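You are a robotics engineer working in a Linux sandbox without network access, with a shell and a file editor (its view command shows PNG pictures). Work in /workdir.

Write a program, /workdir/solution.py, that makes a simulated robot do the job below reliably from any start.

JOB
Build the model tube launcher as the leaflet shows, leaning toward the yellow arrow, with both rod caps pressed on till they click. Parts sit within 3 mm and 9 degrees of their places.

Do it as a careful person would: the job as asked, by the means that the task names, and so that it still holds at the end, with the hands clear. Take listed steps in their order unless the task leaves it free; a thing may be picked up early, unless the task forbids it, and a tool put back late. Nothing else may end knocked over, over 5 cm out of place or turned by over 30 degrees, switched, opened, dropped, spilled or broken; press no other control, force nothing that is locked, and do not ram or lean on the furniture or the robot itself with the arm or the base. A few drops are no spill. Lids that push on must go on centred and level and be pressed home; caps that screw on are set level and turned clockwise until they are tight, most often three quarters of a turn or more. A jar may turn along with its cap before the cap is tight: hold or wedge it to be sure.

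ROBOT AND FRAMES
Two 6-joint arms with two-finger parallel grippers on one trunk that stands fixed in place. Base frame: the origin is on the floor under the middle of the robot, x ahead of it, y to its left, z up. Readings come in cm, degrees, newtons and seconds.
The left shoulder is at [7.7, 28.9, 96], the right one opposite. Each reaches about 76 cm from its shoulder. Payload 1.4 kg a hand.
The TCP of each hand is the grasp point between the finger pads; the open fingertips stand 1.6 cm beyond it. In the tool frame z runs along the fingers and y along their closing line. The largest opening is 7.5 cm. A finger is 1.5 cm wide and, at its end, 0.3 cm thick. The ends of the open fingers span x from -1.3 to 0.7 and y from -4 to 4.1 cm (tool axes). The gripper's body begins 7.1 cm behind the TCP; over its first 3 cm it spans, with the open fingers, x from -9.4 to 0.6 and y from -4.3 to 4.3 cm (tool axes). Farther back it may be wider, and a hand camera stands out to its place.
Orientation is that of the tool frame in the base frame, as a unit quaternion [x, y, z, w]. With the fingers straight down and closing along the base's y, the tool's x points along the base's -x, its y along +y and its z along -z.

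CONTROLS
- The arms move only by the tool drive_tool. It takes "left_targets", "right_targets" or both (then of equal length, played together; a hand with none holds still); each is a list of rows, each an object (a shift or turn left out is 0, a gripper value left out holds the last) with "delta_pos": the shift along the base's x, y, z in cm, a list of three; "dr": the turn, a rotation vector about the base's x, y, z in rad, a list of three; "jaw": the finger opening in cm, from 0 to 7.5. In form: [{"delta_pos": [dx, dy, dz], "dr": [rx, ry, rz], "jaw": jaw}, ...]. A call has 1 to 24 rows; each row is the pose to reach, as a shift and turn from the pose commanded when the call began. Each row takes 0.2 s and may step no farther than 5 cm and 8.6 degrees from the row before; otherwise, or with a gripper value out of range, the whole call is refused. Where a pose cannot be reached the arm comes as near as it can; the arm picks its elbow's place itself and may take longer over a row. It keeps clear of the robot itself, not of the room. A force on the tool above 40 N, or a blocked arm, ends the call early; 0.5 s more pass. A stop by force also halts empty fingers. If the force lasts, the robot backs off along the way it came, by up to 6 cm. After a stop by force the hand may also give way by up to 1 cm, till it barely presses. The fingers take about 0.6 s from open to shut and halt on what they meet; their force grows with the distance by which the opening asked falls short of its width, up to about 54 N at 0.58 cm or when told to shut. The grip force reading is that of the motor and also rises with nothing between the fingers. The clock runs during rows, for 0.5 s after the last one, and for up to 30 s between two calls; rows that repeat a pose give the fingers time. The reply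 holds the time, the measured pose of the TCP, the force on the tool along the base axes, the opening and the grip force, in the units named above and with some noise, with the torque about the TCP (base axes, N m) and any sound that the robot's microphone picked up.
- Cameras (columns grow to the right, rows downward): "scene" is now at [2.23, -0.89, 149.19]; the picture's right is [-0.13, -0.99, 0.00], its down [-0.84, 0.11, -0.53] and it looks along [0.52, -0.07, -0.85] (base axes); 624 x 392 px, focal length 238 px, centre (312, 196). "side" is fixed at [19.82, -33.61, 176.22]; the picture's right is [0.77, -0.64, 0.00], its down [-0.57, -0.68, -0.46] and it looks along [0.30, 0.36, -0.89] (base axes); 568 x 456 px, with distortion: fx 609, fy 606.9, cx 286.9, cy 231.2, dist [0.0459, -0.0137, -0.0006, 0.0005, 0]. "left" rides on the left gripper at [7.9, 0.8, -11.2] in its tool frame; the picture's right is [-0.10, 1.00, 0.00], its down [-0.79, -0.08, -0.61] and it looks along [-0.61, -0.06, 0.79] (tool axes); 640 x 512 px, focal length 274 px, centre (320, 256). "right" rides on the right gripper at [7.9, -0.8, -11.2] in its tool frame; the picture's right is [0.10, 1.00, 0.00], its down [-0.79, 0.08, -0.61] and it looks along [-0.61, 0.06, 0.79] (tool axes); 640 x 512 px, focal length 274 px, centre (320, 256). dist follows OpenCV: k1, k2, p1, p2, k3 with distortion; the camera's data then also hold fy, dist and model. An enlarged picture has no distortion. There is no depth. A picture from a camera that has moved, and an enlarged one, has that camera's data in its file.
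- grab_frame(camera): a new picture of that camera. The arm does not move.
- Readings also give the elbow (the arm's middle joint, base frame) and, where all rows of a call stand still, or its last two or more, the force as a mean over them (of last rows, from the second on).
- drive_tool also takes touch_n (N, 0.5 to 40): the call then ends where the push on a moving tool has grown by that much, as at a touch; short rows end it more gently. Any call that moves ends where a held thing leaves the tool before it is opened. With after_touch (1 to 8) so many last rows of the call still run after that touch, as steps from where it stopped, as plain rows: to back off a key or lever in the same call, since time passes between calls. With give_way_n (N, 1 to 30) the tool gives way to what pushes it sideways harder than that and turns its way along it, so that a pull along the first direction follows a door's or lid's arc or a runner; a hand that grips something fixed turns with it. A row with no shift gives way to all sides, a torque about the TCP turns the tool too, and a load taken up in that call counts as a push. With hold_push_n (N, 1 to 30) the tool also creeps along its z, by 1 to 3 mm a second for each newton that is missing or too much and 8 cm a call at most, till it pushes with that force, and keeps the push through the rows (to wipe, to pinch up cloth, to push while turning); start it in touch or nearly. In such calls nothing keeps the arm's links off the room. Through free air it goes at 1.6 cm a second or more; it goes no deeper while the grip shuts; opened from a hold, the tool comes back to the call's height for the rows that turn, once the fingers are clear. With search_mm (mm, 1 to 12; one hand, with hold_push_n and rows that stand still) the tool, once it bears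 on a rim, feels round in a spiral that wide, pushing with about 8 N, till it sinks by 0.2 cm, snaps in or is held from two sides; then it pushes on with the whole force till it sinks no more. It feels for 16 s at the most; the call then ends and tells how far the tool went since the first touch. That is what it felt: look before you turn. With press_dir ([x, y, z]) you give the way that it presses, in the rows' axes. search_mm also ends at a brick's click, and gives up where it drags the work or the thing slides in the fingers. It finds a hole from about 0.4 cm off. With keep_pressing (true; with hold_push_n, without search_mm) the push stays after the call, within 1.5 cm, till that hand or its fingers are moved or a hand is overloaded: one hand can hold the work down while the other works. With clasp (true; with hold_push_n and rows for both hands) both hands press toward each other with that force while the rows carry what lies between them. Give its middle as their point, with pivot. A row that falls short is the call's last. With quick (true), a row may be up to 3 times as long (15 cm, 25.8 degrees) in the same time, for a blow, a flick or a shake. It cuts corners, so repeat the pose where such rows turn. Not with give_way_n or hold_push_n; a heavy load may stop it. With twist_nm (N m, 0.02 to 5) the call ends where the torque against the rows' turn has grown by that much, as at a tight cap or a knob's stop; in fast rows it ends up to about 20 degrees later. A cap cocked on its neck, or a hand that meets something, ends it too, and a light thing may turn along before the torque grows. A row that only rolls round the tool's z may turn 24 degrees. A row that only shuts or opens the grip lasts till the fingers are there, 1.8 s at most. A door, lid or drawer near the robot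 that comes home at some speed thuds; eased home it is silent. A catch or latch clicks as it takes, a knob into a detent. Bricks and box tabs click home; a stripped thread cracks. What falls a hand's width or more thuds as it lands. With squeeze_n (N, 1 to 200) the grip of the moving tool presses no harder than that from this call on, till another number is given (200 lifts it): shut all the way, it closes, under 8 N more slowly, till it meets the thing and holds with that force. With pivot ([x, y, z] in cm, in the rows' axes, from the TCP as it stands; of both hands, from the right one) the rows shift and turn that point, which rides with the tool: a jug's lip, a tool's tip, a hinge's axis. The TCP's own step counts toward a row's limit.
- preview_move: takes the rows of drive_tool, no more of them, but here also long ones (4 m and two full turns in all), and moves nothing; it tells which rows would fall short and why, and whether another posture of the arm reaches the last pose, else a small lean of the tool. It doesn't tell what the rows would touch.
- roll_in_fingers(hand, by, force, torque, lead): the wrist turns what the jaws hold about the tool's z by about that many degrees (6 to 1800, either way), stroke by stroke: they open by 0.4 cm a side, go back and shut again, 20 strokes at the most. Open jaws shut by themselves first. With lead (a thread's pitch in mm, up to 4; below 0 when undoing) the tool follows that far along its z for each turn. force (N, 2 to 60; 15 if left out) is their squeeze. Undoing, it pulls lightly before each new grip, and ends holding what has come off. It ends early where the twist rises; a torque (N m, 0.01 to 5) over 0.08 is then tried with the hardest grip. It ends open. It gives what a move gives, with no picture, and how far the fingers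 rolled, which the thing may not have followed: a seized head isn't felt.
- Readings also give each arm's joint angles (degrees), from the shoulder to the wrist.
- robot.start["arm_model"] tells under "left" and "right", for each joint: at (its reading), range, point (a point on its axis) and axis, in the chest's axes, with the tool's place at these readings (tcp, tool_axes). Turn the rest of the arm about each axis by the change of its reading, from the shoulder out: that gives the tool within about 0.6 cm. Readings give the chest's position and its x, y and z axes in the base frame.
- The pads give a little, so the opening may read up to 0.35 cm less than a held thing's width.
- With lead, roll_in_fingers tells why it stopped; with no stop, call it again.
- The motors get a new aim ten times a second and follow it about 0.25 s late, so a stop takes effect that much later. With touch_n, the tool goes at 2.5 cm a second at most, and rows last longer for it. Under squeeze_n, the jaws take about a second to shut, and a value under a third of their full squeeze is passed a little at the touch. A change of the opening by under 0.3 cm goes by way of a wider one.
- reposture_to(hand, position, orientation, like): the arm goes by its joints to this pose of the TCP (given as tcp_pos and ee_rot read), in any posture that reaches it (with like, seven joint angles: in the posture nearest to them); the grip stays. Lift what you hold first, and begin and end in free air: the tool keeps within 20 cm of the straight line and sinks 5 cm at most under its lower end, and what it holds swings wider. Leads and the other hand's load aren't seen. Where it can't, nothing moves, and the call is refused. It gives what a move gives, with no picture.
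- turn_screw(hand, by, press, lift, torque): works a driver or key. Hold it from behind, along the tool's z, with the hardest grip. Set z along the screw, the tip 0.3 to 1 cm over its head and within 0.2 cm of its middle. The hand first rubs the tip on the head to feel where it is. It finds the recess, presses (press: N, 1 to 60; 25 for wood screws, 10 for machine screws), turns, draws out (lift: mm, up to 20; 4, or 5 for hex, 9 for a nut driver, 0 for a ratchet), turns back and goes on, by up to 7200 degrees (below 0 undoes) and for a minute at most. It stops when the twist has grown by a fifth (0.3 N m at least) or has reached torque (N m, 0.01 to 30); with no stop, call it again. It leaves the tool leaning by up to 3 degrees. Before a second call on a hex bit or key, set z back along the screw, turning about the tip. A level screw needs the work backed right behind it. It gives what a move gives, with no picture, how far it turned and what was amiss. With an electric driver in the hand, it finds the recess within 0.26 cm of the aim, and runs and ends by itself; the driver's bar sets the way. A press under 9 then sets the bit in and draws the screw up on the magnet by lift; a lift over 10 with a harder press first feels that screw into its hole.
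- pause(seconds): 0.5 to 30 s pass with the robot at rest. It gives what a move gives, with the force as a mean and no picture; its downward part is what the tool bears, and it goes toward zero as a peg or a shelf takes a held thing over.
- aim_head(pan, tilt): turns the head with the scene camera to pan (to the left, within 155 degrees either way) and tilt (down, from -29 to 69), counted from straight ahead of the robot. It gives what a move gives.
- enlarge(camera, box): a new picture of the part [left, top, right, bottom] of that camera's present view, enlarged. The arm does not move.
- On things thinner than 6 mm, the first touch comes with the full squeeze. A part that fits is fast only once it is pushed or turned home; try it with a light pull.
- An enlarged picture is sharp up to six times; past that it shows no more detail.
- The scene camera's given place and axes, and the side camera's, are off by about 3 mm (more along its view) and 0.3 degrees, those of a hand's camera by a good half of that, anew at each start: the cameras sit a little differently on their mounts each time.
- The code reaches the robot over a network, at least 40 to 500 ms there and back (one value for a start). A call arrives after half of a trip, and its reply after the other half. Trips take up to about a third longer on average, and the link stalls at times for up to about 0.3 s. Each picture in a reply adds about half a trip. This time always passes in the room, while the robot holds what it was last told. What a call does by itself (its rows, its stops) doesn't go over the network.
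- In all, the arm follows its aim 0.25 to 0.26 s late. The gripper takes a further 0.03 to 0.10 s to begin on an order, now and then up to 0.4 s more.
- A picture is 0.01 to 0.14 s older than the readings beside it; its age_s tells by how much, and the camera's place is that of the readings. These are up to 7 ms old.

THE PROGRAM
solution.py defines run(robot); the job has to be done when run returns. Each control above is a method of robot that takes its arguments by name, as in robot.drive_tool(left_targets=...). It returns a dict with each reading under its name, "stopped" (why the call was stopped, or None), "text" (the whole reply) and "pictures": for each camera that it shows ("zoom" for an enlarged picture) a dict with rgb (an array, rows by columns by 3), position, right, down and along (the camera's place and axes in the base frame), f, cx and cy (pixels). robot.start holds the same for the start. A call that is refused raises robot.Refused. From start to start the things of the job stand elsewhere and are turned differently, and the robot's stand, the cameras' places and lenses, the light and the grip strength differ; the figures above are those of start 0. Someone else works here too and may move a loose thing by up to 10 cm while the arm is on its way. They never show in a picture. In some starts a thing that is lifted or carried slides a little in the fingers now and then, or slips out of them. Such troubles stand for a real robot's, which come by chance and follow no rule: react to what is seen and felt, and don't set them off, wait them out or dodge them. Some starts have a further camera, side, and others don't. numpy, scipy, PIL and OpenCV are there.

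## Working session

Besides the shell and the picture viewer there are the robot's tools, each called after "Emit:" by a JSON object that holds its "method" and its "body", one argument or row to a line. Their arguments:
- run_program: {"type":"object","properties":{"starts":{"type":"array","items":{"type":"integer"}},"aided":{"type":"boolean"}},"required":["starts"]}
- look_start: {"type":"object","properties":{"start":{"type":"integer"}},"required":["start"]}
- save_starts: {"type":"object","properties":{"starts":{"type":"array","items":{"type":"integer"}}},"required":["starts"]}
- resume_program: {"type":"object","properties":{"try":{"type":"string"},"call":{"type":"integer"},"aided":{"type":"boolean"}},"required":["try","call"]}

Start 0 reads:
clock: 0.0
left_tcp_pos: [32.12, 9.28, 97.06]
left_ee_rot: [0.01, 1.0, -0.007, 0.006]
left_ft_force: [0.5, -0.5, -0.1]
left_moment: [0.01, -0.02, 0.01]
left_opening: 7.5
left_grasp_force: 0.1
left_joint angles: [34.1, 20.6, 0.0, 82.2, 76.2, 89.7, 33.1]
left_elbow: [15.41, 23.6, 120.7]
right_tcp_pos: [23.5, -49.31, 98.72]
right_ee_rot: [0.008, 1.0, 0.0, -0.002]
right_ft_force: [-0.3, -0.7, 0.2]
right_moment: [0.01, -0.01, -0.02]
right_opening: 7.5
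right_grasp_force: 0.1
right_joint angles: [-41.4, 4.5, 0.0, 98.3, 77.3, 90.1, -40.5]
right_elbow: [9.1, -32.72, 122.31]
chest position: [-0.02, 0.01, 96.0]
chest axes: [[1.0, -0.0004, 0.0], [0.0004, 1.0, 0.0], [0.0, 0.0, 1.0]]
head pan, tilt: [-7.4, 58.1]
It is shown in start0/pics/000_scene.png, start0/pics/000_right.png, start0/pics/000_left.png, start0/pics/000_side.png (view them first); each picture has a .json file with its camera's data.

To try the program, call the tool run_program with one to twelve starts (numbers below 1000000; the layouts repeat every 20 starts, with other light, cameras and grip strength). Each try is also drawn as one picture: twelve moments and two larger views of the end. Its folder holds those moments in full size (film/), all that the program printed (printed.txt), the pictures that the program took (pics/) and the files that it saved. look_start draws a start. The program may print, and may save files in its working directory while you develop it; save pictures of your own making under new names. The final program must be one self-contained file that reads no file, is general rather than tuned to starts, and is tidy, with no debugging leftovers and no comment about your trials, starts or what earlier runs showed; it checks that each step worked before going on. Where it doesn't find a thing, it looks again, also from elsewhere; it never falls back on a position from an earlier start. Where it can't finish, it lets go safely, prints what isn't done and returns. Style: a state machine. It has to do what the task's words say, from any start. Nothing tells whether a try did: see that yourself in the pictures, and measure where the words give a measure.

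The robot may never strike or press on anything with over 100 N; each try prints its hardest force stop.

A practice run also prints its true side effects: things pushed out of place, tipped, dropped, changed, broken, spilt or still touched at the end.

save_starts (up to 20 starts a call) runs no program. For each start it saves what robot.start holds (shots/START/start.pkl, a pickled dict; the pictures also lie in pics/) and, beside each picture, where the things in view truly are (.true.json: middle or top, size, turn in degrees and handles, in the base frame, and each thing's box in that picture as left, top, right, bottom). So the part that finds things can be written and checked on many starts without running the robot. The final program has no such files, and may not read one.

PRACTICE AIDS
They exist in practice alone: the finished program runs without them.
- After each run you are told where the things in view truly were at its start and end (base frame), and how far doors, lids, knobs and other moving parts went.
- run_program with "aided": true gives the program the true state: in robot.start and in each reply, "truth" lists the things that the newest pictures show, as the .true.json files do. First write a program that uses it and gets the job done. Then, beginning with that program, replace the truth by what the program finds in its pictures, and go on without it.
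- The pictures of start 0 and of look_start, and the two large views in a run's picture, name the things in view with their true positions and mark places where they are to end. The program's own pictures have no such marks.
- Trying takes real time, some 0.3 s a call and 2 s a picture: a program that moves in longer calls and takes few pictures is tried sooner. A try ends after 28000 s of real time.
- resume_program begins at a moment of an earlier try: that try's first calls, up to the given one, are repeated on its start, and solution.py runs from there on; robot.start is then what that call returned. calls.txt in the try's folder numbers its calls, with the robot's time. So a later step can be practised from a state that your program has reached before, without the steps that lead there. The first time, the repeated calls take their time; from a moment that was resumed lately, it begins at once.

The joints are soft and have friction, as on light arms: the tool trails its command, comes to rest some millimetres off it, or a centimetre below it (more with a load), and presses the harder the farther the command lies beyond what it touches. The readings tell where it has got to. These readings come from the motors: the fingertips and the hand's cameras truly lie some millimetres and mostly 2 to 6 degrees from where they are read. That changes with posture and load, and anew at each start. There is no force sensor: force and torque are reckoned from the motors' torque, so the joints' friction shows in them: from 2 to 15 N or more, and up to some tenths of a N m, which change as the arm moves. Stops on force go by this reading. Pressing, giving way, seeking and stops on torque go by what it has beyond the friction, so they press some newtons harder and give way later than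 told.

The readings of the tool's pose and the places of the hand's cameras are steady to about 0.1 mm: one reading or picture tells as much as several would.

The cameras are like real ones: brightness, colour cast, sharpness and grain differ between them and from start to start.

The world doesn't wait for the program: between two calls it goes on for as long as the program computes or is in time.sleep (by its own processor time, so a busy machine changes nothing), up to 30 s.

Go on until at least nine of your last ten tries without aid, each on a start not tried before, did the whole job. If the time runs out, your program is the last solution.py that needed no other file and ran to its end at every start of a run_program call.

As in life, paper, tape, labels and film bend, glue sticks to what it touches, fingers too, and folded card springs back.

```bash
cd /workdir; ls -laR . | head -50; cat start0/pics/*.json; nproc; free -g; python3 -V; pip list 2>/dev/null
```

```text
.:
total 16
drwxr-xr-x  4 agent agent 4096 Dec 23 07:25 .
drwxr-xr-x 22 root  root  4096 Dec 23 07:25 ..
drwxr-xr-x  2 agent agent 4096 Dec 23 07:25 pics
drwxr-xr-x  3 agent agent 4096 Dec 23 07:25 start0

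./pics:
total 8
drwxr-xr-x 2 agent agent 4096 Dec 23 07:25 .
drwxr-xr-x 4 agent agent 4096 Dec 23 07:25 ..

./start0:
total 12
drwxr-xr-x 3 agent agent 4096 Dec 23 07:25 .
drwxr-xr-x 4 agent agent 4096 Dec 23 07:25 ..
drwxr-xr-x 2 agent agent 4096 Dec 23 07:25 pics

./start0/pics:
total 1656
drwxr-xr-x 2 agent agent   4096 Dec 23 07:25 .
drwxr-xr-x 3 agent agent   4096 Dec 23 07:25 ..
-rw-r--r-- 1 agent agent    196 Jan  1  1970 000_left.json
-rw-r--r-- 1 agent agent 437509 Jan  1  1970 000_left.png
-rw-r--r-- 1 agent agent    197 Jan  1  1970 000_right.json
-rw-r--r-- 1 agent agent 442305 Jan  1  1970 000_right.png
-rw-r--r-- 1 agent agent    194 Jan  1  1970 000_scene.json
-rw-r--r-- 1 agent agent 348084 Jan  1  1970 000_scene.png
-rw-r--r-- 1 agent agent    276 Jan  1  1970 000_side.json
-rw-r--r-- 1 agent agent 439868 Jan  1  1970 000_side.png
{"position": [24.18, 10.25, 108.24], "right": [0.116, 0.9932, -0.0129], "down": [0.7791, -0.0829, 0.6215], "along": [0.6161, -0.082, -0.7834], "f": 274.0, "cx": 320.0, "cy": 256.0, "age_s": 0.026}{"position": [15.57, -49.98, 109.96], "right": [-0.0816, 0.9966, -0.0003], "down": [0.7909, 0.065, 0.6084], "along": [0.6064, 0.0494, -0.7936], "f": 274.0, "cx": 320.0, "cy": 256.0, "age_s": 0.025}{"position": [2.23, -0.89, 149.19], "right": [-0.1287, -0.9917, 0.0], "down": [-0.8417, 0.1092, -0.5288], "along": [0.5244, -0.068, -0.8488], "f": 237.9, "cx": 312.0, "cy": 196.0, "age_s": 0.05}{"position": [19.82, -33.61, 176.22], "right": [0.7694, -0.6388, 0.0], "down": [-0.5666, -0.6824, -0.4619], "along": [0.2951, 0.3554, -0.8869], "f": 609.0, "cx": 286.9, "cy": 231.2, "fy": 606.9, "dist": [0.0459, -0.0137, -0.0006, 0.0005, 0], "model": "radial", "age_s": 0.112}2
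               total        used        free      shared  buff/cache   available
Mem:               3           0           3           0           0           3
Swap:              0           0           0
Python 3.13.15
```

View /workdir/start0/pics/000_scene.png

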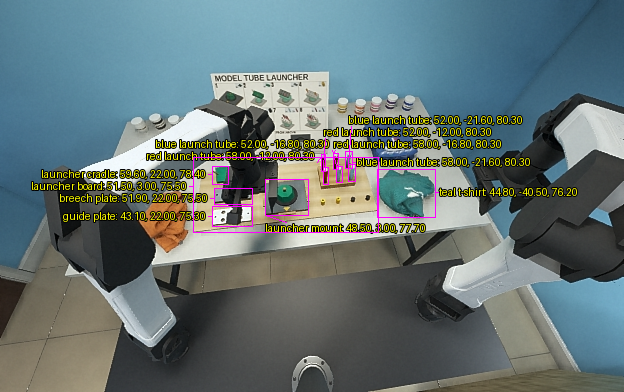

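View /workdir/start0/pics/000_right.png

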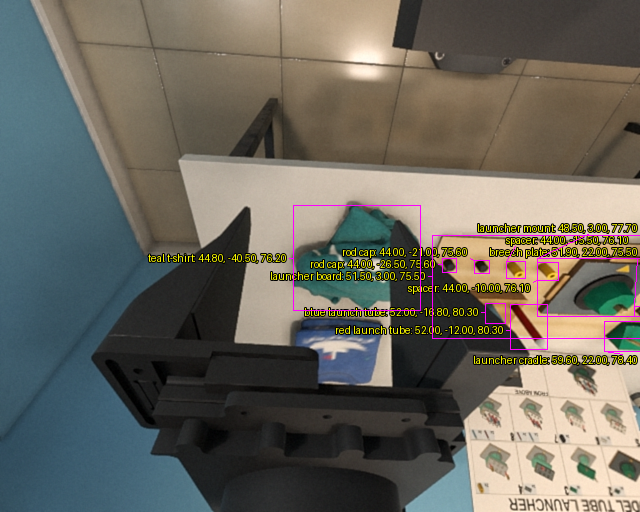

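View /workdir/start0/pics/000_left.png

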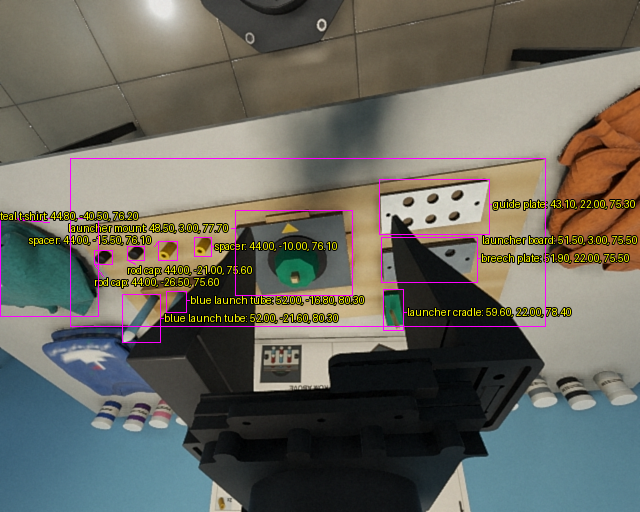

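View /workdir/start0/pics/000_side.png

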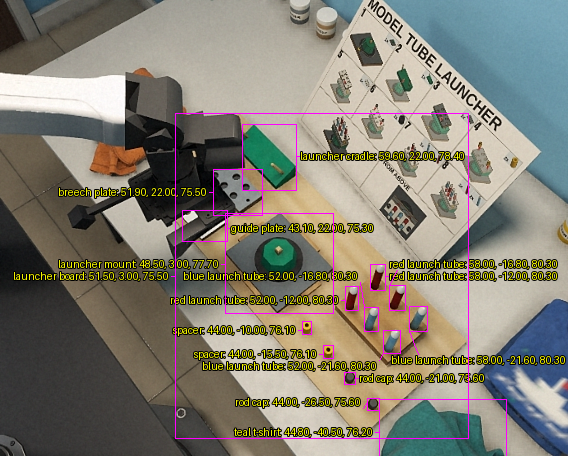

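Emit:
{"method": "save_starts", "body": {
  "starts": [0,1,2,3,4,5,6,7,8,9,10,11,12,13,14,15,16,17,18,19]
}}

```text
shots/0: start.pkl, pics/000_scene.true.json, pics/000_right.true.json, pics/000_left.true.json, pics/000_side.true.json
shots/1: start.pkl, pics/000_scene.true.json, pics/000_right.true.json, pics/000_left.true.json, pics/000_side.true.json
shots/2: start.pkl, pics/000_scene.true.json, pics/000_right.true.json, pics/000_left.true.json, pics/000_side.true.json
shots/3: start.pkl, pics/000_scene.true.json, pics/000_right.true.json, pics/000_left.true.json, pics/000_side.true.json
shots/4: start.pkl, pics/000_scene.true.json, pics/000_right.true.json, pics/000_left.true.json, pics/000_side.true.json
shots/5: start.pkl, pics/000_scene.true.json, pics/000_right.true.json, pics/000_left.true.json, pics/000_side.true.json
shots/6: start.pkl, pics/000_scene.true.json, pics/000_right.true.json, pics/000_left.true.json, pics/000_side.true.json
shots/7: start.pkl, pics/000_scene.true.json, pics/000_right.true.json, pics/000_left.true.json, pics/000_side.true.json
shots/8: start.pkl, pics/000_scene.true.json, pics/000_right.true.json, pics/000_left.true.json, pics/000_side.true.json
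shots/9: start.pkl, pics/000_scene.true.json, pics/000_right.true.json, pics/000_left.true.json, pics/000_side.true.json
shots/10: start.pkl, pics/000_scene.true.json, pics/000_right.true.json, pics/000_left.true.json, pics/000_side.true.json
shots/11: start.pkl, pics/000_scene.true.json, pics/000_right.true.json, pics/000_left.true.json, pics/000_side.true.json
shots/12: start.pkl, pics/000_scene.true.json, pics/000_right.true.json, pics/000_left.true.json, pics/000_side.true.json
shots/13: start.pkl, pics/000_scene.true.json, pics/000_right.true.json, pics/000_left.true.json, pics/000_side.true.json
shots/14: start.pkl, pics/000_scene.true.json, pics/000_right.true.json, pics/000_left.true.json, pics/000_side.true.json
shots/15: start.pkl, pics/000_scene.true.json, pics/000_right.true.json, pics/000_left.true.json, pics/000_side.true.json
shots/16: start.pkl, pics/000_scene.true.json, pics/000_right.true.json, pics/000_left.true.json, pics/000_side.true.json
shots/17: start.pkl, pics/000_scene.true.json, pics/000_right.true.json, pics/000_left.true.json, pics/000_side.true.json
shots/18: start.pkl, pics/000_scene.true.json, pics/000_right.true.json, pics/000_left.true.json, pics/000_side.true.json
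shots/19: start.pkl, pics/000_scene.true.json, pics/000_right.true.json, pics/000_left.true.json, pics/000_side.true.json
```

```bash
cd /workdir; python3 -c "
import numpy, scipy, cv2, PIL
print(numpy.__version__, scipy.__version__, cv2.__version__, PIL.__version__)
"; python3 -c "import matplotlib" ; python3 -c "import mujoco"; python3 -c "import numba"; which gcc g++; ls shots | head -30; ls -R shots/0
```

```text
2.3.5 1.16.1 4.12.0 12.3.0
0
1
10
11
12
13
14
15
16
17
18
19
2
3
4
5
6
7
8
9
shots/0:
pics
start.pkl

shots/0/pics:
000_left.json
000_left.png
000_left.true.json
000_right.json
000_right.png
000_right.true.json
000_scene.json
000_scene.png
000_scene.true.json
000_side.json
000_side.png
000_side.true.jsonTraceback (most recent call last):
  File "<string>", line 1, in <module>
    import matplotlib
ModuleNotFoundError: No module named 'matplotlib'
Traceback (most recent call last):
  File "<string>", line 1, in <module>
    import numba
ModuleNotFoundError: No module named 'numba'
which: no gcc in (/usr/local/sbin:/usr/local/bin:/usr/sbin:/usr/bin:/sbin:/bin)
which: no g++ in (/usr/local/sbin:/usr/local/bin:/usr/sbin:/usr/bin:/sbin:/bin)
```

```bash
cd /workdir; cat shots/0/pics/000_side.true.json; echo; python3 -c "
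import pickle
d=pickle.load(open('shots/0/start.pkl','rb'))
for k,v in d.items():
    if k=='pictures':
        for c,p in v.items(): print(c,{a:(b if a!='rgb' else b.shape) for a,b in p.items()})
    else: print(repr(k),v)
"
```

```text
{"time_s": 0.0, "things": [{"name": "launcher cradle", "centre": [59.6, 22.0, 78.4], "size": [13.0, 6.0, 9.4], "yaw": -90.0, "tilt": 25, "foot_top_z": [72.9, 84.0], "box": [242, 124, 296, 190]}, {"name": "breech plate", "centre": [51.9, 22.0, 75.5], "size": [13.0, 5.6, 1.4], "yaw": -90.0, "tilt": 0, "foot_top_z": [74.8, 76.2], "box": [213, 169, 262, 215]}, {"name": "spacer", "centre": [44.0, -10.0, 76.1], "size": [1.5, 1.5, 2.6], "yaw": -90.0, "tilt": 0, "foot_top_z": [74.8, 77.4], "box": [302, 321, 311, 334]}, {"name": "spacer", "centre": [44.0, -15.5, 76.1], "size": [1.5, 1.5, 2.6], "yaw": -90.0, "tilt": 0, "foot_top_z": [74.8, 77.4], "box": [323, 345, 333, 358]}, {"name": "guide plate", "centre": [43.1, 22.0, 75.3], "size": [13.0, 5.6, 1.0], "yaw": -90.0, "tilt": 0, "foot_top_z": [74.8, 75.8], "box": [182, 210, 227, 241]}, {"name": "red launch tube", "centre": [58.0, -12.0, 80.3], "size": [1.4, 1.4, 10.4], "yaw": -90.0, "tilt": 0, "foot_top_z": [75.1, 85.5], "box": [370, 264, 385, 290]}, {"name": "blue launch tube", "centre": [58.0, -21.6, 80.3], "size": [1.4, 1.4, 10.4], "yaw": -90.0, "tilt": 0, "foot_top_z": [75.1, 85.5], "box": [409, 306, 427, 331]}, {"name": "red launch tube", "centre": [58.0, -16.8, 80.3], "size": [1.4, 1.4, 10.4], "yaw": -90.0, "tilt": 0, "foot_top_z": [75.1, 85.5], "box": [389, 285, 405, 310]}, {"name": "blue launch tube", "centre": [52.0, -16.8, 80.3], "size": [1.4, 1.4, 10.4], "yaw": -90.0, "tilt": 0, "foot_top_z": [75.1, 85.5], "box": [364, 307, 378, 331]}, {"name": "red launch tube", "centre": [52.0, -12.0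, 80.3], "size": [1.4, 1.4, 10.4], "yaw": -90.0, "tilt": 0, "foot_top_z": [75.1, 85.5], "box": [345, 286, 358, 310]}, {"name": "blue launch tube", "centre": [52.0, -21.6, 80.3], "size": [1.4, 1.4, 10.4], "yaw": -90.0, "tilt": 0, "foot_top_z": [75.1, 85.5], "box": [383, 330, 400, 353]}, {"name": "rod cap", "centre": [44.0, -21.0, 75.6], "size": [1.6, 1.6, 1.7], "yaw": -90.0, "tilt": 0, "foot_top_z": [74.8, 76.5], "box": [344, 372, 355, 384]}, {"name": "rod cap", "centre": [44.0, -26.5, 75.6], "size": [1.6, 1.6, 1.7], "yaw": -90.0, "tilt": 0, "foot_top_z": [74.8, 76.5], "box": [367, 398, 379, 410]}, {"name": "launcher mount", "centre": [48.5, 3.0, 77.7], "size": [15.0, 13.0, 5.9], "yaw": -90.0, "tilt": 0, "foot_top_z": [74.8, 80.7], "box": [225, 213, 333, 313]}, {"name": "launcher board", "centre": [51.5, 3.0, 75.5], "size": [64.0, 25.0, 3.0], "yaw": -90.0, "tilt": 0, "foot_top_z": [74.0, 77.0], "box": [175, 113, 468, 438]}, {"name": "teal t-shirt", "centre": [44.8, -40.5, 76.2], "corners": [[50.3, -52.2, 74.5], [55.9, -38.7, 75.5], [44.4, -31.0, 75.6], [34.2, -43.6, 75.0]], "top_z": 80.5, "own_corners": [[49.9, -38.2, 74.3], [44.4, -41.1, 74.2], [41.6, -34.3, 74.1], [49.2, -52.0, 74.1]], "lies_open": 0.22, "neck": [40.3, -44.0, 74.2], "box": [379, 399, 506, 464]}]}
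'stopped' None
'text' clock: 0.0
left_tcp_pos: [32.12, 9.28, 97.06]
left_ee_rot: [0.01, 1.0, -0.007, 0.006]
left_ft_force: [0.5, -0.5, -0.1]
left_moment: [0.01, -0.02, 0.01]
left_opening: 7.5
left_grasp_force: 0.1
left_joint angles: [34.1, 20.6, 0.0, 82.2, 76.2, 89.7, 33.1]
left_elbow: [15.41, 23.6, 120.7]
right_tcp_pos: [23.5, -49.31, 98.72]
right_ee_rot: [0.008, 1.0, 0.0, -0.002]
right_ft_force: [-0.3, -0.7, 0.2]
right_moment: [0.01, -0.01, -0.02]
right_opening: 7.5
right_grasp_force: 0.1
right_joint angles: [-41.4, 4.5, 0.0, 98.3, 77.3, 90.1, -40.5]
right_elbow: [9.1, -32.72, 122.31]
chest position: [-0.02, 0.01, 96.0]
chest axes: [[1.0, -0.0004, 0.0], [0.0004, 1.0, 0.0], [0.0, 0.0, 1.0]]
head pan, tilt: [-7.4, 58.1]
'clock' 0.0
'left_tcp_pos' [32.12, 9.28, 97.06]
'left_ee_rot' [0.01, 1.0, -0.007, 0.006]
'left_ft_force' [0.5, -0.5, -0.1]
'left_moment' [0.01, -0.02, 0.01]
'left_opening' 7.5
'left_grasp_force' 0.1
'left_joint angles' [34.1, 20.6, 0.0, 82.2, 76.2, 89.7, 33.1]
'left_elbow' [15.41, 23.6, 120.7]
'right_tcp_pos' [23.5, -49.31, 98.72]
'right_ee_rot' [0.008, 1.0, 0.0, -0.002]
'right_ft_force' [-0.3, -0.7, 0.2]
'right_moment' [0.01, -0.01, -0.02]
'right_opening' 7.5
'right_grasp_force' 0.1
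'right_joint angles' [-41.4, 4.5, 0.0, 98.3, 77.3, 90.1, -40.5]
'right_elbow' [9.1, -32.72, 122.31]
'chest position' [-0.02, 0.01, 96.0]
'chest axes' [[1.0, -0.0004, 0.0], [0.0004, 1.0, 0.0], [0.0, 0.0, 1.0]]
'head pan, tilt' [-7.4, 58.1]
scene {'position': array([  2.23,  -0.89, 149.19]), 'right': array([-0.1287, -0.9917,  0.    ]), 'down': array([-0.8417,  0.1092, -0.5288]), 'along': array([ 0.5244, -0.068 , -0.8488]), 'f': 237.9, 'cx': 312.0, 'cy': 196.0, 'age_s': 0.05, 'rgb': (392, 624, 3)}
right {'position': array([ 15.57, -49.98, 109.96]), 'right': array([-8.160e-02,  9.966e-01, -3.000e-04]), 'down': array([0.7909, 0.065 , 0.6084]), 'along': array([ 0.6064,  0.0494, -0.7936]), 'f': 274.0, 'cx': 320.0, 'cy': 256.0, 'age_s': 0.025, 'rgb': (512, 640, 3)}
left {'position': array([ 24.18,  10.25, 108.24]), 'right': array([ 0.116 ,  0.9932, -0.0129]), 'down': array([ 0.7791, -0.0829,  0.6215]), 'along': array([ 0.6161, -0.082 , -0.7834]), 'f': 274.0, 'cx': 320.0, 'cy': 256.0, 'age_s': 0.026, 'rgb': (512, 640, 3)}
side {'position': array([ 19.82, -33.61, 176.22]), 'right': array([ 0.7694, -0.6388,  0.    ]), 'down': array([-0.5666, -0.6824, -0.4619]), 'along': array([ 0.2951,  0.3554, -0.8869]), 'f': 609.0, 'cx': 286.9, 'cy': 231.2, 'fy': 606.9, 'dist': array([ 0.0459, -0.0137, -0.0006,  0.0005,  0.    ]), 'model': 'radial', 'age_s': 0.112, 'rgb': (456, 568, 3)}
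'arm_model' {'left': {'at': [34.15, 20.62, 0.0, 82.17, 76.21, 89.71, 33.12], 'range': [[-148.0, 173.0], [-88.0, 118.0], [0.0, 0.0], [2.0, 175.0], [-88.0, 88.0], [2.0, 178.0], [-118.0, 118.0]], 'point': [[6.0, 30.0, -4.09], [7.65, 28.88, 0.0], [7.65, 28.88, 0.0], [15.35, 23.66, 24.71], [36.22, 9.5, 25.13], [39.6, 7.21, 17.8], [36.37, 9.38, 14.2]], 'axis': [[0.0, 0.0, -1.0], [0.5613, 0.8276, 0.0], [0.0, 0.0, 0.0], [0.5613, 0.8276, 0.0], [0.5613, 0.8276, 0.0], [0.8275, -0.5613, 0.0172], [-0.0115, 0.0138, 0.9998]], 'slides': [False, False, False, False, False, False, False], 'tcp': [32.12, 9.28, 1.05], 'tool_axes': [[-0.9998, 0.0179, -0.0117], [0.0181, 0.9997, -0.0136], [0.0115, -0.0138, -0.9998]]}, 'right': {'at': [-41.39, 4.52, 0.0, 98.29, 77.32, 90.13, -40.51], 'range': [[-148.0, 173.0], [-88.0, 118.0], [0.0, 0.0], [2.0, 175.0], [-88.0, 88.0], [2.0, 178.0], [-118.0, 118.0]], 'point': [[6.0, -30.0, -4.09], [7.5, -31.32, 0.0], [7.5, -31.32, 0.0], [9.06, -32.7, 26.32], [27.99, -49.37, 26.73], [30.94, -51.97, 19.32], [27.96, -49.36, 15.8]], 'axis': [[0.0, 0.0, 1.0], [0.6611, 0.7503, 0.0], [0.0, 0.0, 0.0], [0.6611, 0.7503, 0.0], [0.6611, 0.7503, 0.0], [-0.7503, 0.6611, 0.0024], [-0.0033, -0.0002, -1.0]], 'slides': [False, False, False, False, False, False, False], 'tcp': [23.52, -49.3, 2.72], 'tool_axes': [[-0.9999, 0.0152, 0.0033], [0.0152, 0.9999, -0.0002], [-0.0033, -0.0002, -1.0]]}}
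```

```bash
cd /workdir; cat > summ.py <<'E'
import pickle, json, glob, numpy as np
from PIL import Image
for s in range(20):
    d=pickle.load(open(f'shots/{s}/start.pkl','rb'))
    th={}
    for f in glob.glob(f'shots/{s}/pics/*.true.json'):
        for t in json.load(open(f))['things']:
            th[(t['name'],tuple(t['centre']))]=t
    print('---',s,list(d['pictures']),d['chest position'],d['head pan, tilt'],d['left_tcp_pos'],d['right_tcp_pos'], d['pictures']['scene']['f'],d['pictures']['left']['f'],d['pictures']['scene']['position'])
    for k in sorted(th):
        t=th[k]
        print('   ',t['name'],t['centre'],t.get('size'),t.get('yaw'),t.get('tilt'),t.get('foot_top_z'))
ims=[Image.open(f'shots/{s}/pics/000_scene.png').convert('RGB') for s in range(20)]
for j in range(2):
    W=Image.new('RGB',(624*3,392*4))
    for i,im in enumerate(ims[j*10:j*10+10]): W.paste(im,(624*(i%3),392*(i//3)))
    W.save(f'pics/all_scene{j}.png')
E
python3 summ.py | head -230
```

```text
--- 0 ['scene', 'right', 'left', 'side'] [-0.02, 0.01, 96.0] [-7.4, 58.1] [32.12, 9.28, 97.06] [23.5, -49.31, 98.72] 237.9 274.0 [  2.23  -0.89 149.19]
    blue launch tube [52.0, -21.6, 80.3] [1.4, 1.4, 10.4] -90.0 0 [75.1, 85.5]
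    blue launch tube [52.0, -16.8, 80.3] [1.4, 1.4, 10.4] -90.0 0 [75.1, 85.5]
    blue launch tube [58.0, -21.6, 80.3] [1.4, 1.4, 10.4] -90.0 0 [75.1, 85.5]
    breech plate [51.9, 22.0, 75.5] [13.0, 5.6, 1.4] -90.0 0 [74.8, 76.2]
    guide plate [43.1, 22.0, 75.3] [13.0, 5.6, 1.0] -90.0 0 [74.8, 75.8]
    launcher board [51.5, 3.0, 75.5] [64.0, 25.0, 3.0] -90.0 0 [74.0, 77.0]
    launcher cradle [59.6, 22.0, 78.4] [13.0, 6.0, 9.4] -90.0 25 [72.9, 84.0]
    launcher mount [48.5, 3.0, 77.7] [15.0, 13.0, 5.9] -90.0 0 [74.8, 80.7]
    red launch tube [52.0, -12.0, 80.3] [1.4, 1.4, 10.4] -90.0 0 [75.1, 85.5]
    red launch tube [58.0, -16.8, 80.3] [1.4, 1.4, 10.4] -90.0 0 [75.1, 85.5]
    red launch tube [58.0, -12.0, 80.3] [1.4, 1.4, 10.4] -90.0 0 [75.1, 85.5]
    rod cap [44.0, -26.5, 75.6] [1.6, 1.6, 1.7] -90.0 0 [74.8, 76.5]
    rod cap [44.0, -21.0, 75.6] [1.6, 1.6, 1.7] -90.0 0 [74.8, 76.5]
    spacer [44.0, -15.5, 76.1] [1.5, 1.5, 2.6] -90.0 0 [74.8, 77.4]
    spacer [44.0, -10.0, 76.1] [1.5, 1.5, 2.6] -90.0 0 [74.8, 77.4]
    teal t-shirt [44.8, -40.5, 76.2] None None None None
--- 1 ['scene', 'right', 'left', 'side'] [-0.0, -0.0, 95.99] [-7.6, 58.2] [26.43, 7.02, 97.05] [34.7, -19.39, 96.96] 238.5 274.0 [  2.21  -0.91 149.17]
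    blue launch tube [52.0, -21.6, 80.3] [1.4, 1.4, 10.4] -90.0 0 [75.1, 85.5]
    blue launch tube [52.0, -16.8, 80.3] [1.4, 1.4, 10.4] -90.0 0 [75.1, 85.5]
    blue launch tube [58.0, -21.6, 80.3] [1.4, 1.4, 10.4] -90.0 0 [75.1, 85.5]
    breech plate [51.9, 22.0, 75.5] [13.0, 5.6, 1.4] -90.0 0 [74.8, 76.2]
    guide plate [43.1, 22.0, 75.3] [13.0, 5.6, 1.0] -90.0 0 [74.8, 75.8]
    launcher board [51.5, 3.0, 75.5] [64.0, 25.0, 3.0] -90.0 0 [74.0, 77.0]
    launcher cradle [59.6, 22.0, 78.4] [13.0, 6.0, 9.4] -90.0 25 [72.9, 84.0]
    launcher mount [48.5, 3.0, 77.7] [15.0, 13.0, 5.9] -90.0 0 [74.8, 80.7]
    red launch tube [52.0, -12.0, 80.3] [1.4, 1.4, 10.4] -90.0 0 [75.1, 85.5]
    red launch tube [58.0, -16.8, 80.3] [1.4, 1.4, 10.4] -90.0 0 [75.1, 85.5]
    red launch tube [58.0, -12.0, 80.3] [1.4, 1.4, 10.4] -90.0 0 [75.1, 85.5]
    rod cap [44.0, -26.5, 75.6] [1.6, 1.6, 1.7] -90.0 0 [74.8, 76.5]
    rod cap [44.0, -21.0, 75.6] [1.6, 1.6, 1.7] -90.0 0 [74.8, 76.5]
    spacer [44.0, -15.5, 76.1] [1.5, 1.5, 2.6] -90.0 0 [74.8, 77.4]
    spacer [44.0, -10.0, 76.1] [1.5, 1.5, 2.6] -90.0 0 [74.8, 77.4]
    teal t-shirt [44.8, -40.5, 76.2] None None None None
--- 2 ['scene', 'right', 'left', 'side'] [0.01, -0.01, 95.99] [7.0, 60.4] [26.8, 4.06, 97.23] [23.09, -49.17, 96.65] 276.6 274.0 [  1.98   0.81 148.91]
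    blue launch tube [52.0, -21.6, 80.3] [1.4, 1.4, 10.4] -90.0 0 [75.1, 85.5]
    blue launch tube [52.0, -16.8, 80.3] [1.4, 1.4, 10.4] -90.0 0 [75.1, 85.5]
    blue launch tube [58.0, -21.6, 80.3] [1.4, 1.4, 10.4] -90.0 0 [75.1, 85.5]
    breech plate [51.9, 22.0, 75.5] [13.0, 5.6, 1.4] -90.0 0 [74.8, 76.2]
    guide plate [43.1, 22.0, 75.3] [13.0, 5.6, 1.0] -90.0 0 [74.8, 75.8]
    launcher board [51.5, 3.0, 75.5] [64.0, 25.0, 3.0] -90.0 0 [74.0, 77.0]
    launcher cradle [59.6, 22.0, 78.4] [13.0, 6.0, 9.4] -90.0 25 [72.9, 84.0]
    launcher mount [48.5, 3.0, 77.7] [15.0, 13.0, 5.9] -90.0 0 [74.8, 80.7]
    red launch tube [52.0, -12.0, 80.3] [1.4, 1.4, 10.4] -90.0 0 [75.1, 85.5]
    red launch tube [58.0, -16.8, 80.3] [1.4, 1.4, 10.4] -90.0 0 [75.1, 85.5]
    red launch tube [58.0, -12.0, 80.3] [1.4, 1.4, 10.4] -90.0 0 [75.1, 85.5]
    rod cap [44.0, -26.5, 75.6] [1.6, 1.6, 1.7] -90.0 0 [74.8, 76.5]
    rod cap [44.0, -21.0, 75.6] [1.6, 1.6, 1.7] -90.0 0 [74.8, 76.5]
    spacer [44.0, -15.5, 76.1] [1.5, 1.5, 2.6] -90.0 0 [74.8, 77.4]
    spacer [44.0, -10.0, 76.1] [1.5, 1.5, 2.6] -90.0 0 [74.8, 77.4]
    teal t-shirt [44.8, -40.5, 76.2] None None None None
--- 3 ['scene', 'right', 'left', 'side'] [-0.01, 0.0, 96.01] [-4.8, 56.8] [26.2, 6.63, 100.06] [33.75, -20.52, 97.01] 286.2 274.0 [  2.4   -0.59 149.34]
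    blue launch tube [52.0, -21.6, 80.3] [1.4, 1.4, 10.4] -90.0 0 [75.1, 85.5]
    blue launch tube [52.0, -16.8, 80.3] [1.4, 1.4, 10.4] -90.0 0 [75.1, 85.5]
    blue launch tube [58.0, -21.6, 80.3] [1.4, 1.4, 10.4] -90.0 0 [75.1, 85.5]
    breech plate [51.9, 22.0, 75.5] [13.0, 5.6, 1.4] -90.0 0 [74.8, 76.2]
    guide plate [43.1, 22.0, 75.3] [13.0, 5.6, 1.0] -90.0 0 [74.8, 75.8]
    launcher board [51.5, 3.0, 75.5] [64.0, 25.0, 3.0] -90.0 0 [74.0, 77.0]
    launcher cradle [59.6, 22.0, 78.4] [13.0, 6.0, 9.4] -90.0 25 [72.9, 84.0]
    launcher mount [48.5, 3.0, 77.7] [15.0, 13.0, 5.9] -90.0 0 [74.8, 80.7]
    red launch tube [52.0, -12.0, 80.3] [1.4, 1.4, 10.4] -90.0 0 [75.1, 85.5]
    red launch tube [58.0, -16.8, 80.3] [1.4, 1.4, 10.4] -90.0 0 [75.1, 85.5]
    red launch tube [58.0, -12.0, 80.3] [1.4, 1.4, 10.4] -90.0 0 [75.1, 85.5]
    rod cap [44.0, -26.5, 75.6] [1.6, 1.6, 1.7] -90.0 0 [74.8, 76.5]
    rod cap [44.0, -21.0, 75.6] [1.6, 1.6, 1.7] -90.0 0 [74.8, 76.5]
    spacer [44.0, -15.5, 76.1] [1.5, 1.5, 2.6] -90.0 0 [74.8, 77.4]
    spacer [44.0, -10.0, 76.1] [1.5, 1.5, 2.6] -90.0 0 [74.8, 77.4]
    teal t-shirt [44.8, -40.5, 76.2] None None None None
--- 4 ['scene', 'right', 'left', 'side'] [-0.01, -0.01, 96.0] [-6.9, 58.5] [31.86, 11.38, 96.99] [31.92, -23.07, 96.95] 233.0 274.0 [  2.18  -0.82 149.13]
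    blue launch tube [52.0, -21.6, 80.3] [1.4, 1.4, 10.4] -90.0 0 [75.1, 85.5]
    blue launch tube [52.0, -16.8, 80.3] [1.4, 1.4, 10.4] -90.0 0 [75.1, 85.5]
    blue launch tube [58.0, -21.6, 80.3] [1.4, 1.4, 10.4] -90.0 0 [75.1, 85.5]
    breech plate [51.9, 22.0, 75.5] [13.0, 5.6, 1.4] -90.0 0 [74.8, 76.2]
    guide plate [43.1, 22.0, 75.3] [13.0, 5.6, 1.0] -90.0 0 [74.8, 75.8]
    launcher board [51.5, 3.0, 75.5] [64.0, 25.0, 3.0] -90.0 0 [74.0, 77.0]
    launcher cradle [59.6, 22.0, 78.4] [13.0, 6.0, 9.4] -90.0 25 [72.9, 84.0]
    launcher mount [48.5, 3.0, 77.7] [15.0, 13.0, 5.9] -90.0 0 [74.8, 80.7]
    red launch tube [52.0, -12.0, 80.3] [1.4, 1.4, 10.4] -90.0 0 [75.1, 85.5]
    red launch tube [58.0, -16.8, 80.3] [1.4, 1.4, 10.4] -90.0 0 [75.1, 85.5]
    red launch tube [58.0, -12.0, 80.3] [1.4, 1.4, 10.4] -90.0 0 [75.1, 85.5]
    rod cap [44.0, -26.5, 75.6] [1.6, 1.6, 1.7] -90.0 0 [74.8, 76.5]
    rod cap [44.0, -21.0, 75.6] [1.6, 1.6, 1.7] -90.0 0 [74.8, 76.5]
    spacer [44.0, -15.5, 76.1] [1.5, 1.5, 2.6] -90.0 0 [74.8, 77.4]
    spacer [44.0, -10.0, 76.1] [1.5, 1.5, 2.6] -90.0 0 [74.8, 77.4]
    teal t-shirt [44.8, -40.5, 76.2] None None None None
--- 5 ['scene', 'right', 'left', 'side'] [0.0, -0.01, 95.99] [-8.9, 56.6] [26.54, 5.47, 97.27] [23.14, -49.27, 96.43] 245.0 274.0 [  2.36  -1.09 149.36]
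    blue launch tube [52.0, -21.6, 80.3] [1.4, 1.4, 10.4] -90.0 0 [75.1, 85.5]
    blue launch tube [52.0, -16.8, 80.3] [1.4, 1.4, 10.4] -90.0 0 [75.1, 85.5]
    blue launch tube [58.0, -21.6, 80.3] [1.4, 1.4, 10.4] -90.0 0 [75.1, 85.5]
    breech plate [51.9, 22.0, 75.5] [13.0, 5.6, 1.4] -90.0 0 [74.8, 76.2]
    guide plate [43.1, 22.0, 75.3] [13.0, 5.6, 1.0] -90.0 0 [74.8, 75.8]
    launcher board [51.5, 3.0, 75.5] [64.0, 25.0, 3.0] -90.0 0 [74.0, 77.0]
    launcher cradle [59.6, 22.0, 78.4] [13.0, 6.0, 9.4] -90.0 25 [72.9, 84.0]
    launcher mount [48.5, 3.0, 77.7] [15.0, 13.0, 5.9] -90.0 0 [74.8, 80.7]
    red launch tube [52.0, -12.0, 80.3] [1.4, 1.4, 10.4] -90.0 0 [75.1, 85.5]
    red launch tube [58.0, -16.8, 80.3] [1.4, 1.4, 10.4] -90.0 0 [75.1, 85.5]
    red launch tube [58.0, -12.0, 80.3] [1.4, 1.4, 10.4] -90.0 0 [75.1, 85.5]
    rod cap [44.0, -26.5, 75.6] [1.6, 1.6, 1.7] -90.0 0 [74.8, 76.5]
    rod cap [44.0, -21.0, 75.6] [1.6, 1.6, 1.7] -90.0 0 [74.8, 76.5]
    spacer [44.0, -15.5, 76.1] [1.5, 1.5, 2.6] -90.0 0 [74.8, 77.4]
    spacer [44.0, -10.0, 76.1] [1.5, 1.5, 2.6] -90.0 0 [74.8, 77.4]
    teal t-shirt [44.8, -40.5, 76.2] None None None None
--- 6 ['scene', 'right', 'left', 'side'] [-0.0, 0.0, 96.0] [-5.4, 56.9] [31.47, 10.68, 96.91] [31.61, -23.71, 99.38] 283.6 274.0 [  2.38  -0.66 149.33]
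    blue launch tube [52.0, -21.6, 80.3] [1.4, 1.4, 10.4] -90.0 0 [75.1, 85.5]
    blue launch tube [52.0, -16.8, 80.3] [1.4, 1.4, 10.4] -90.0 0 [75.1, 85.5]
    blue launch tube [58.0, -21.6, 80.3] [1.4, 1.4, 10.4] -90.0 0 [75.1, 85.5]
    breech plate [51.9, 22.0, 75.5] [13.0, 5.6, 1.4] -90.0 0 [74.8, 76.2]
    guide plate [43.1, 22.0, 75.3] [13.0, 5.6, 1.0] -90.0 0 [74.8, 75.8]
    launcher board [51.5, 3.0, 75.5] [64.0, 25.0, 3.0] -90.0 0 [74.0, 77.0]
    launcher cradle [59.6, 22.0, 78.4] [13.0, 6.0, 9.4] -90.0 25 [72.9, 84.0]
    launcher mount [48.5, 3.0, 77.7] [15.0, 13.0, 5.9] -90.0 0 [74.8, 80.7]
    red launch tube [52.0, -12.0, 80.3] [1.4, 1.4, 10.4] -90.0 0 [75.1, 85.5]
    red launch tube [58.0, -16.8, 80.3] [1.4, 1.4, 10.4] -90.0 0 [75.1, 85.5]
    red launch tube [58.0, -12.0, 80.3] [1.4, 1.4, 10.4] -90.0 0 [75.1, 85.5]
    rod cap [44.0, -26.5, 75.6] [1.6, 1.6, 1.7] -90.0 0 [74.8, 76.5]
    rod cap [44.0, -21.0, 75.6] [1.6, 1.6, 1.7] -90.0 0 [74.8, 76.5]
    spacer [44.0, -15.5, 76.1] [1.5, 1.5, 2.6] -90.0 0 [74.8, 77.4]
    spacer [44.0, -10.0, 76.1] [1.5, 1.5, 2.6] -90.0 0 [74.8, 77.4]
    teal t-shirt [44.8, -40.5, 76.2] None None None None
--- 7 ['scene', 'right', 'left', 'side'] [0.0, 0.01, 95.99] [-4.9, 57.4] [25.66, 8.65, 101.87] [34.03, -24.42, 100.83] 254.1 274.0 [  2.33  -0.6  149.27]
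    blue launch tube [52.0, -21.6, 80.3] [1.4, 1.4, 10.4] -90.0 0 [75.1, 85.5]
    blue launch tube [52.0, -16.8, 80.3] [1.4, 1.4, 10.4] -90.0 0 [75.1, 85.5]
    blue launch tube [58.0, -21.6, 80.3] [1.4, 1.4, 10.4] -90.0 0 [75.1, 85.5]
    breech plate [51.9, 22.0, 75.5] [13.0, 5.6, 1.4] -90.0 0 [74.8, 76.2]
    guide plate [43.1, 22.0, 75.3] [13.0, 5.6, 1.0] -90.0 0 [74.8, 75.8]
    launcher board [51.5, 3.0, 75.5] [64.0, 25.0, 3.0] -90.0 0 [74.0, 77.0]
    launcher cradle [59.6, 22.0, 78.4] [13.0, 6.0, 9.4] -90.0 25 [72.9, 84.0]
    launcher mount [48.5, 3.0, 77.7] [15.0, 13.0, 5.9] -90.0 0 [74.8, 80.7]
    red launch tube [52.0, -12.0, 80.3] [1.4, 1.4, 10.4] -90.0 0 [75.1, 85.5]
    red launch tube [58.0, -16.8, 80.3] [1.4, 1.4, 10.4] -90.0 0 [75.1, 85.5]
    red launch tube [58.0, -12.0, 80.3] [1.4, 1.4, 10.4] -90.0 0 [75.1, 85.5]
    rod cap [44.0, -26.5, 75.6] [1.6, 1.6, 1.7] -90.0 0 [74.8, 76.5]
    rod cap [44.0, -21.0, 75.6] [1.6, 1.6, 1.7] -90.0 0 [74.8, 76.5]
    spacer [44.0, -15.5, 76.1] [1.5, 1.5, 2.6] -90.0 0 [74.8, 77.4]
    spacer [44.0, -10.0, 76.1] [1.5, 1.5, 2.6] -90.0 0 [74.8, 77.4]
    teal t-shirt [44.8, -40.5, 76.2] None None None None
--- 8 ['scene', 'right', 'left', 'side'] [0.02, 0.01, 96.01] [-7.3, 50.3] [26.18, 6.53, 97.25] [23.56, -49.31, 102.07] 303.6 274.0 [  3.01  -0.97 150.18]
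    blue launch tube [52.0, -21.6, 80.3] [1.4, 1.4, 10.4] -90.0 0 [75.1, 85.5]
    blue launch tube [52.0, -16.8, 80.3] [1.4, 1.4, 10.4] -90.0 0 [75.1, 85.5]
    blue launch tube [58.0, -21.6, 80.3] [1.4, 1.4, 10.4] -90.0 0 [75.1, 85.5]
    breech plate [51.9, 22.0, 75.5] [13.0, 5.6, 1.4] -90.0 0 [74.8, 76.2]
    guide plate [43.1, 22.0, 75.3] [13.0, 5.6, 1.0] -90.0 0 [74.8, 75.8]
    launcher board [51.5, 3.0, 75.5] [64.0, 25.0, 3.0] -90.0 0 [74.0, 77.0]
    launcher cradle [59.6, 22.0, 78.4] [13.0, 6.0, 9.4] -90.0 25 [72.9, 84.0]
    launcher mount [48.5, 3.0, 77.7] [15.0, 13.0, 5.9] -90.0 0 [74.8, 80.7]
    red launch tube [52.0, -12.0, 80.3] [1.4, 1.4, 10.4] -90.0 0 [75.1, 85.5]
    red launch tube [58.0, -16.8, 80.3] [1.4, 1.4, 10.4] -90.0 0 [75.1, 85.5]
    red launch tube [58.0, -12.0, 80.3] [1.4, 1.4, 10.4] -90.0 0 [75.1, 85.5]
    rod cap [44.0, -26.5, 75.6] [1.6, 1.6, 1.7] -90.0 0 [74.8, 76.5]
    rod cap [44.0, -21.0, 75.6] [1.6, 1.6, 1.7] -90.0 0 [74.8, 76.5]
    spacer [44.0, -15.5, 76.1] [1.5, 1.5, 2.6] -90.0 0 [74.8, 77.4]
    spacer [44.0, -10.0, 76.1] [1.5, 1.5, 2.6] -90.0 0 [74.8, 77.4]
    teal t-shirt [44.8, -40.5, 76.2] None None None None
--- 9 ['scene', 'right', 'left', 'side'] [0.02, -0.02, 95.99] [19.9, 52.5] [26.15, 7.38, 99.95] [32.47, -22.48, 96.89] 235.1 274.0 [  2.42   2.54 149.88]
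    blue launch tube [52.0, -21.6, 80.3] [1.4, 1.4, 10.4] -90.0 0 [75.1, 85.5]
    blue launch tube [52.0, -16.8, 80.3] [1.4, 1.4, 10.4] -90.0 0 [75.1, 85.5]
    blue launch tube [58.0, -21.6, 80.3] [1.4, 1.4, 10.4] -90.0 0 [75.1, 85.5]
    breech plate [51.9, 22.0, 75.5] [13.0, 5.6, 1.4] -90.0 0 [74.8, 76.2]
    guide plate [43.1, 22.0, 75.3] [13.0, 5.6, 1.0] -90.0 0 [74.8, 75.8]
    launcher board [51.5, 3.0, 75.5] [64.0, 25.0, 3.0] -90.0 0 [74.0, 77.0]
    launcher cradle [59.6, 22.0, 78.4] [13.0, 6.0, 9.4] -90.0 25 [72.9, 84.0]
    launcher mount [48.5, 3.0, 77.7] [15.0, 13.0, 5.9] -90.0 0 [74.8, 80.7]
    red launch tube [52.0, -12.0, 80.3] [1.4, 1.4, 10.4] -90.0 0 [75.1, 85.5]
    red launch tube [58.0, -16.8, 80.3] [1.4, 1.4, 10.4] -90.0 0 [75.1, 85.5]
    red launch tube [58.0, -12.0, 80.3] [1.4, 1.4, 10.4] -90.0 0 [75.1, 85.5]
    rod cap [44.0, -26.5, 75.6] [1.6, 1.6, 1.7] -90.0 0 [74.8, 76.5]
    rod cap [44.0, -21.0, 75.6] [1.6, 1.6, 1.7] -90.0 0 [74.8, 76.5]
    spacer [44.0, -15.5, 76.1] [1.5, 1.5, 2.6] -90.0 0 [74.8, 77.4]
    spacer [44.0, -10.0, 76.1] [1.5, 1.5, 2.6] -90.0 0 [74.8, 77.4]
    teal t-shirt [44.8, -40.5, 76.2] None None None None
--- 10 ['scene', 'right', 'left', 'side'] [0.0, 0.0, 95.99] [-6.5, 57.9] [26.37, 7.82, 101.02] [29.14, -16.09, 100.94] 258.4 274.0 [  2.26  -0.79 149.21]
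    blue launch tube [52.0, -21.6, 80.3] [1.4, 1.4, 10.4] -90.0 0 [75.1, 85.5]
    blue launch tube [52.0, -16.8, 80.3] [1.4, 1.4, 10.4] -90.0 0 [75.1, 85.5]
    blue launch tube [58.0, -21.6, 80.3] [1.4, 1.4, 10.4] -90.0 0 [75.1, 85.5]
    breech plate [51.9, 22.0, 75.5] [13.0, 5.6, 1.4] -90.0 0 [74.8, 76.2]
    guide plate [43.1, 22.0, 75.3] [13.0, 5.6, 1.0] -90.0 0 [74.8, 75.8]
    launcher board [51.5, 3.0, 75.5] [64.0, 25.0, 3.0] -90.0 0 [74.0, 77.0]
    launcher cradle [59.6, 22.0, 78.4] [13.0, 6.0, 9.4] -90.0 25 [72.9, 84.0]
    launcher mount [48.5, 3.0, 77.7] [15.0, 13.0, 5.9] -90.0 0 [74.8, 80.7]
    red launch tube [52.0, -12.0, 80.3] [1.4, 1.4, 10.4] -90.0 0 [75.1, 85.5]
    red launch tube [58.0, -16.8, 80.3] [1.4, 1.4, 10.4] -90.0 0 [75.1, 85.5]
    red launch tube [58.0, -12.0, 80.3] [1.4, 1.4, 10.4] -90.0 0 [75.1, 85.5]
    rod cap [44.0, -26.5, 75.6] [1.6, 1.6, 1.7] -90.0 0 [74.8, 76.5]
    rod cap [44.0, -21.0, 75.6] [1.6, 1.6, 1.7] -90.0 0 [74.8, 76.5]
    spacer [44.0, -15.5, 76.1] [1.5, 1.5, 2.6] -90.0 0 [74.8, 77.4]
    spacer [44.0, -10.0, 76.1] [1.5, 1.5, 2.6] -90.0 0 [74.8, 77.4]
    teal t-shirt [44.8, -40.5, 76.2] None None None None
--- 11 ['scene', 'right', 'left', 'side'] [0.01, 0.01, 96.03] [5.1, 55.1] [32.15, 10.09, 96.96] [31.88, -23.36, 96.94] 318.4 274.0 [  2.57   0.64 149.54]
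    blue launch tube [52.0, -21.6, 80.3] [1.4, 1.4, 10.4] -90.0 0 [75.1, 85.5]
    blue launch tube [52.0, -16.8, 80.3] [1.4, 1.4, 10.4] -90.0 0 [75.1, 85.5]
    blue launch tube [58.0, -21.6, 80.3] [1.4, 1.4, 10.4] -90.0 0 [75.1, 85.5]
    breech plate [51.9, 22.0, 75.5] [13.0, 5.6, 1.4] -90.0 0 [74.8, 76.2]
    guide plate [43.1, 22.0, 75.3] [13.0, 5.6, 1.0] -90.0 0 [74.8, 75.8]
    launcher board [51.5, 3.0, 75.5] [64.0, 25.0, 3.0] -90.0 0 [74.0, 77.0]
    launcher cradle [59.6, 22.0, 78.4] [13.0, 6.0, 9.4] -90.0 25 [72.9, 84.0]
    launcher mount [48.5, 3.0, 77.7] [15.0, 13.0, 5.9] -90.0 0 [74.8, 80.7]
    red launch tube [52.0, -12.0, 80.3] [1.4, 1.4, 10.4] -90.0 0 [75.1, 85.5]
    red launch tube [58.0, -16.8, 80.3] [1.4, 1.4, 10.4] -90.0 0 [75.1, 85.5]
    red launch tube [58.0, -12.0, 80.3] [1.4, 1.4, 10.4] -90.0 0 [75.1, 85.5]
    rod cap [44.0, -26.5, 75.6] [1.6, 1.6, 1.7] -90.0 0 [74.8, 76.5]
    rod cap [44.0, -21.0, 75.6] [1.6, 1.6, 1.7] -90.0 0 [74.8, 76.5]
    spacer [44.0, -15.5, 76.1] [1.5, 1.5, 2.6] -90.0 0 [74.8, 77.4]
    spacer [44.0, -10.0, 76.1] [1.5, 1.5, 2.6] -90.0 0 [74.8, 77.4]
    teal t-shirt [44.8, -40.5, 76.2] None None None None
--- 12 ['scene', 'right', 'left', 'side'] [-0.02, 0.0, 96.01] [-5.4, 57.0] [26.61, 6.74, 96.94] [34.06, -20.14, 96.94] 261.4 274.0 [  2.37  -0.66 149.32]
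    blue launch tube [52.0, -21.6, 80.3] [1.4, 1.4, 10.4] -90.0 0 [75.1, 85.5]
    blue launch tube [52.0, -16.8, 80.3] [1.4, 1.4, 10.4] -90.0 0 [75.1, 85.5]
    blue launch tube [58.0, -21.6, 80.3] [1.4, 1.4, 10.4] -90.0 0 [75.1, 85.5]
    breech plate [51.9, 22.0, 75.5] [13.0, 5.6, 1.4] -90.0 0 [74.8, 76.2]
    guide plate [43.1, 22.0, 75.3] [13.0, 5.6, 1.0] -90.0 0 [74.8, 75.8]
    launcher board [51.5, 3.0, 75.5] [64.0, 25.0, 3.0] -90.0 0 [74.0, 77.0]
    launcher cradle [59.6, 22.0, 78.4] [13.0, 6.0, 9.4] -90.0 25 [72.9, 84.0]
    launcher mount [48.5, 3.0, 77.7] [15.0, 13.0, 5.9] -90.0 0 [74.8, 80.7]
    red launch tube [52.0, -12.0, 80.3] [1.4, 1.4, 10.4] -90.0 0 [75.1, 85.5]
    red launch tube [58.0, -16.8, 80.3] [1.4, 1.4, 10.4] -90.0 0 [75.1, 85.5]
    red launch tube [58.0, -12.0, 80.3] [1.4, 1.4, 10.4] -90.0 0 [75.1, 85.5]
    rod cap [44.0, -26.5, 75.6] [1.6, 1.6, 1.7] -90.0 0 [74.8, 76.5]
    rod cap [44.0, -21.0, 75.6] [1.6, 1.6, 1.7] -90.0 0 [74.8, 76.5]
    spacer [44.0, -15.5, 76.1] [1.5, 1.5, 2.6] -90.0 0 [74.8, 77.4]
    spacer [44.0, -10.0, 76.1] [1.5, 1.5, 2.6] -90.0 0 [74.8, 77.4]
    teal t-shirt [44.8, -40.5, 76.2] None None None None
--- 13 ['scene', 'right', 'left', 'side'] [0.0, -0.0, 95.98] [5.6, 54.9] [31.55, 10.91, 96.98] [28.37, -17.38, 98.9] 270.4 274.0 [  2.58   0.7  149.58]
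    blue launch tube [52.0, -21.6, 80.3] [1.4, 1.4, 10.4] -90.0 0 [75.1, 85.5]
    blue launch tube [52.0, -16.8, 80.3] [1.4, 1.4, 10.4] -90.0 0 [75.1, 85.5]
    blue launch tube [58.0, -21.6, 80.3] [1.4, 1.4, 10.4] -90.0 0 [75.1, 85.5]
    breech plate [51.9, 22.0, 75.5] [13.0, 5.6, 1.4] -90.0 0 [74.8, 76.2]
    guide plate [43.1, 22.0, 75.3] [13.0, 5.6, 1.0] -90.0 0 [74.8, 75.8]
    launcher board [51.5, 3.0, 75.5] [64.0, 25.0, 3.0] -90.0 0 [74.0, 77.0]
    launcher cradle [59.6, 22.0, 78.4] [13.0, 6.0, 9.4] -90.0 25 [72.9, 84.0]
    launcher mount [48.5, 3.0, 77.7] [15.0, 13.0, 5.9] -90.0 0 [74.8, 80.7]Exception ignored on flushing sys.stdout:
BrokenPipeError: [Errno 32] Broken pipe
```

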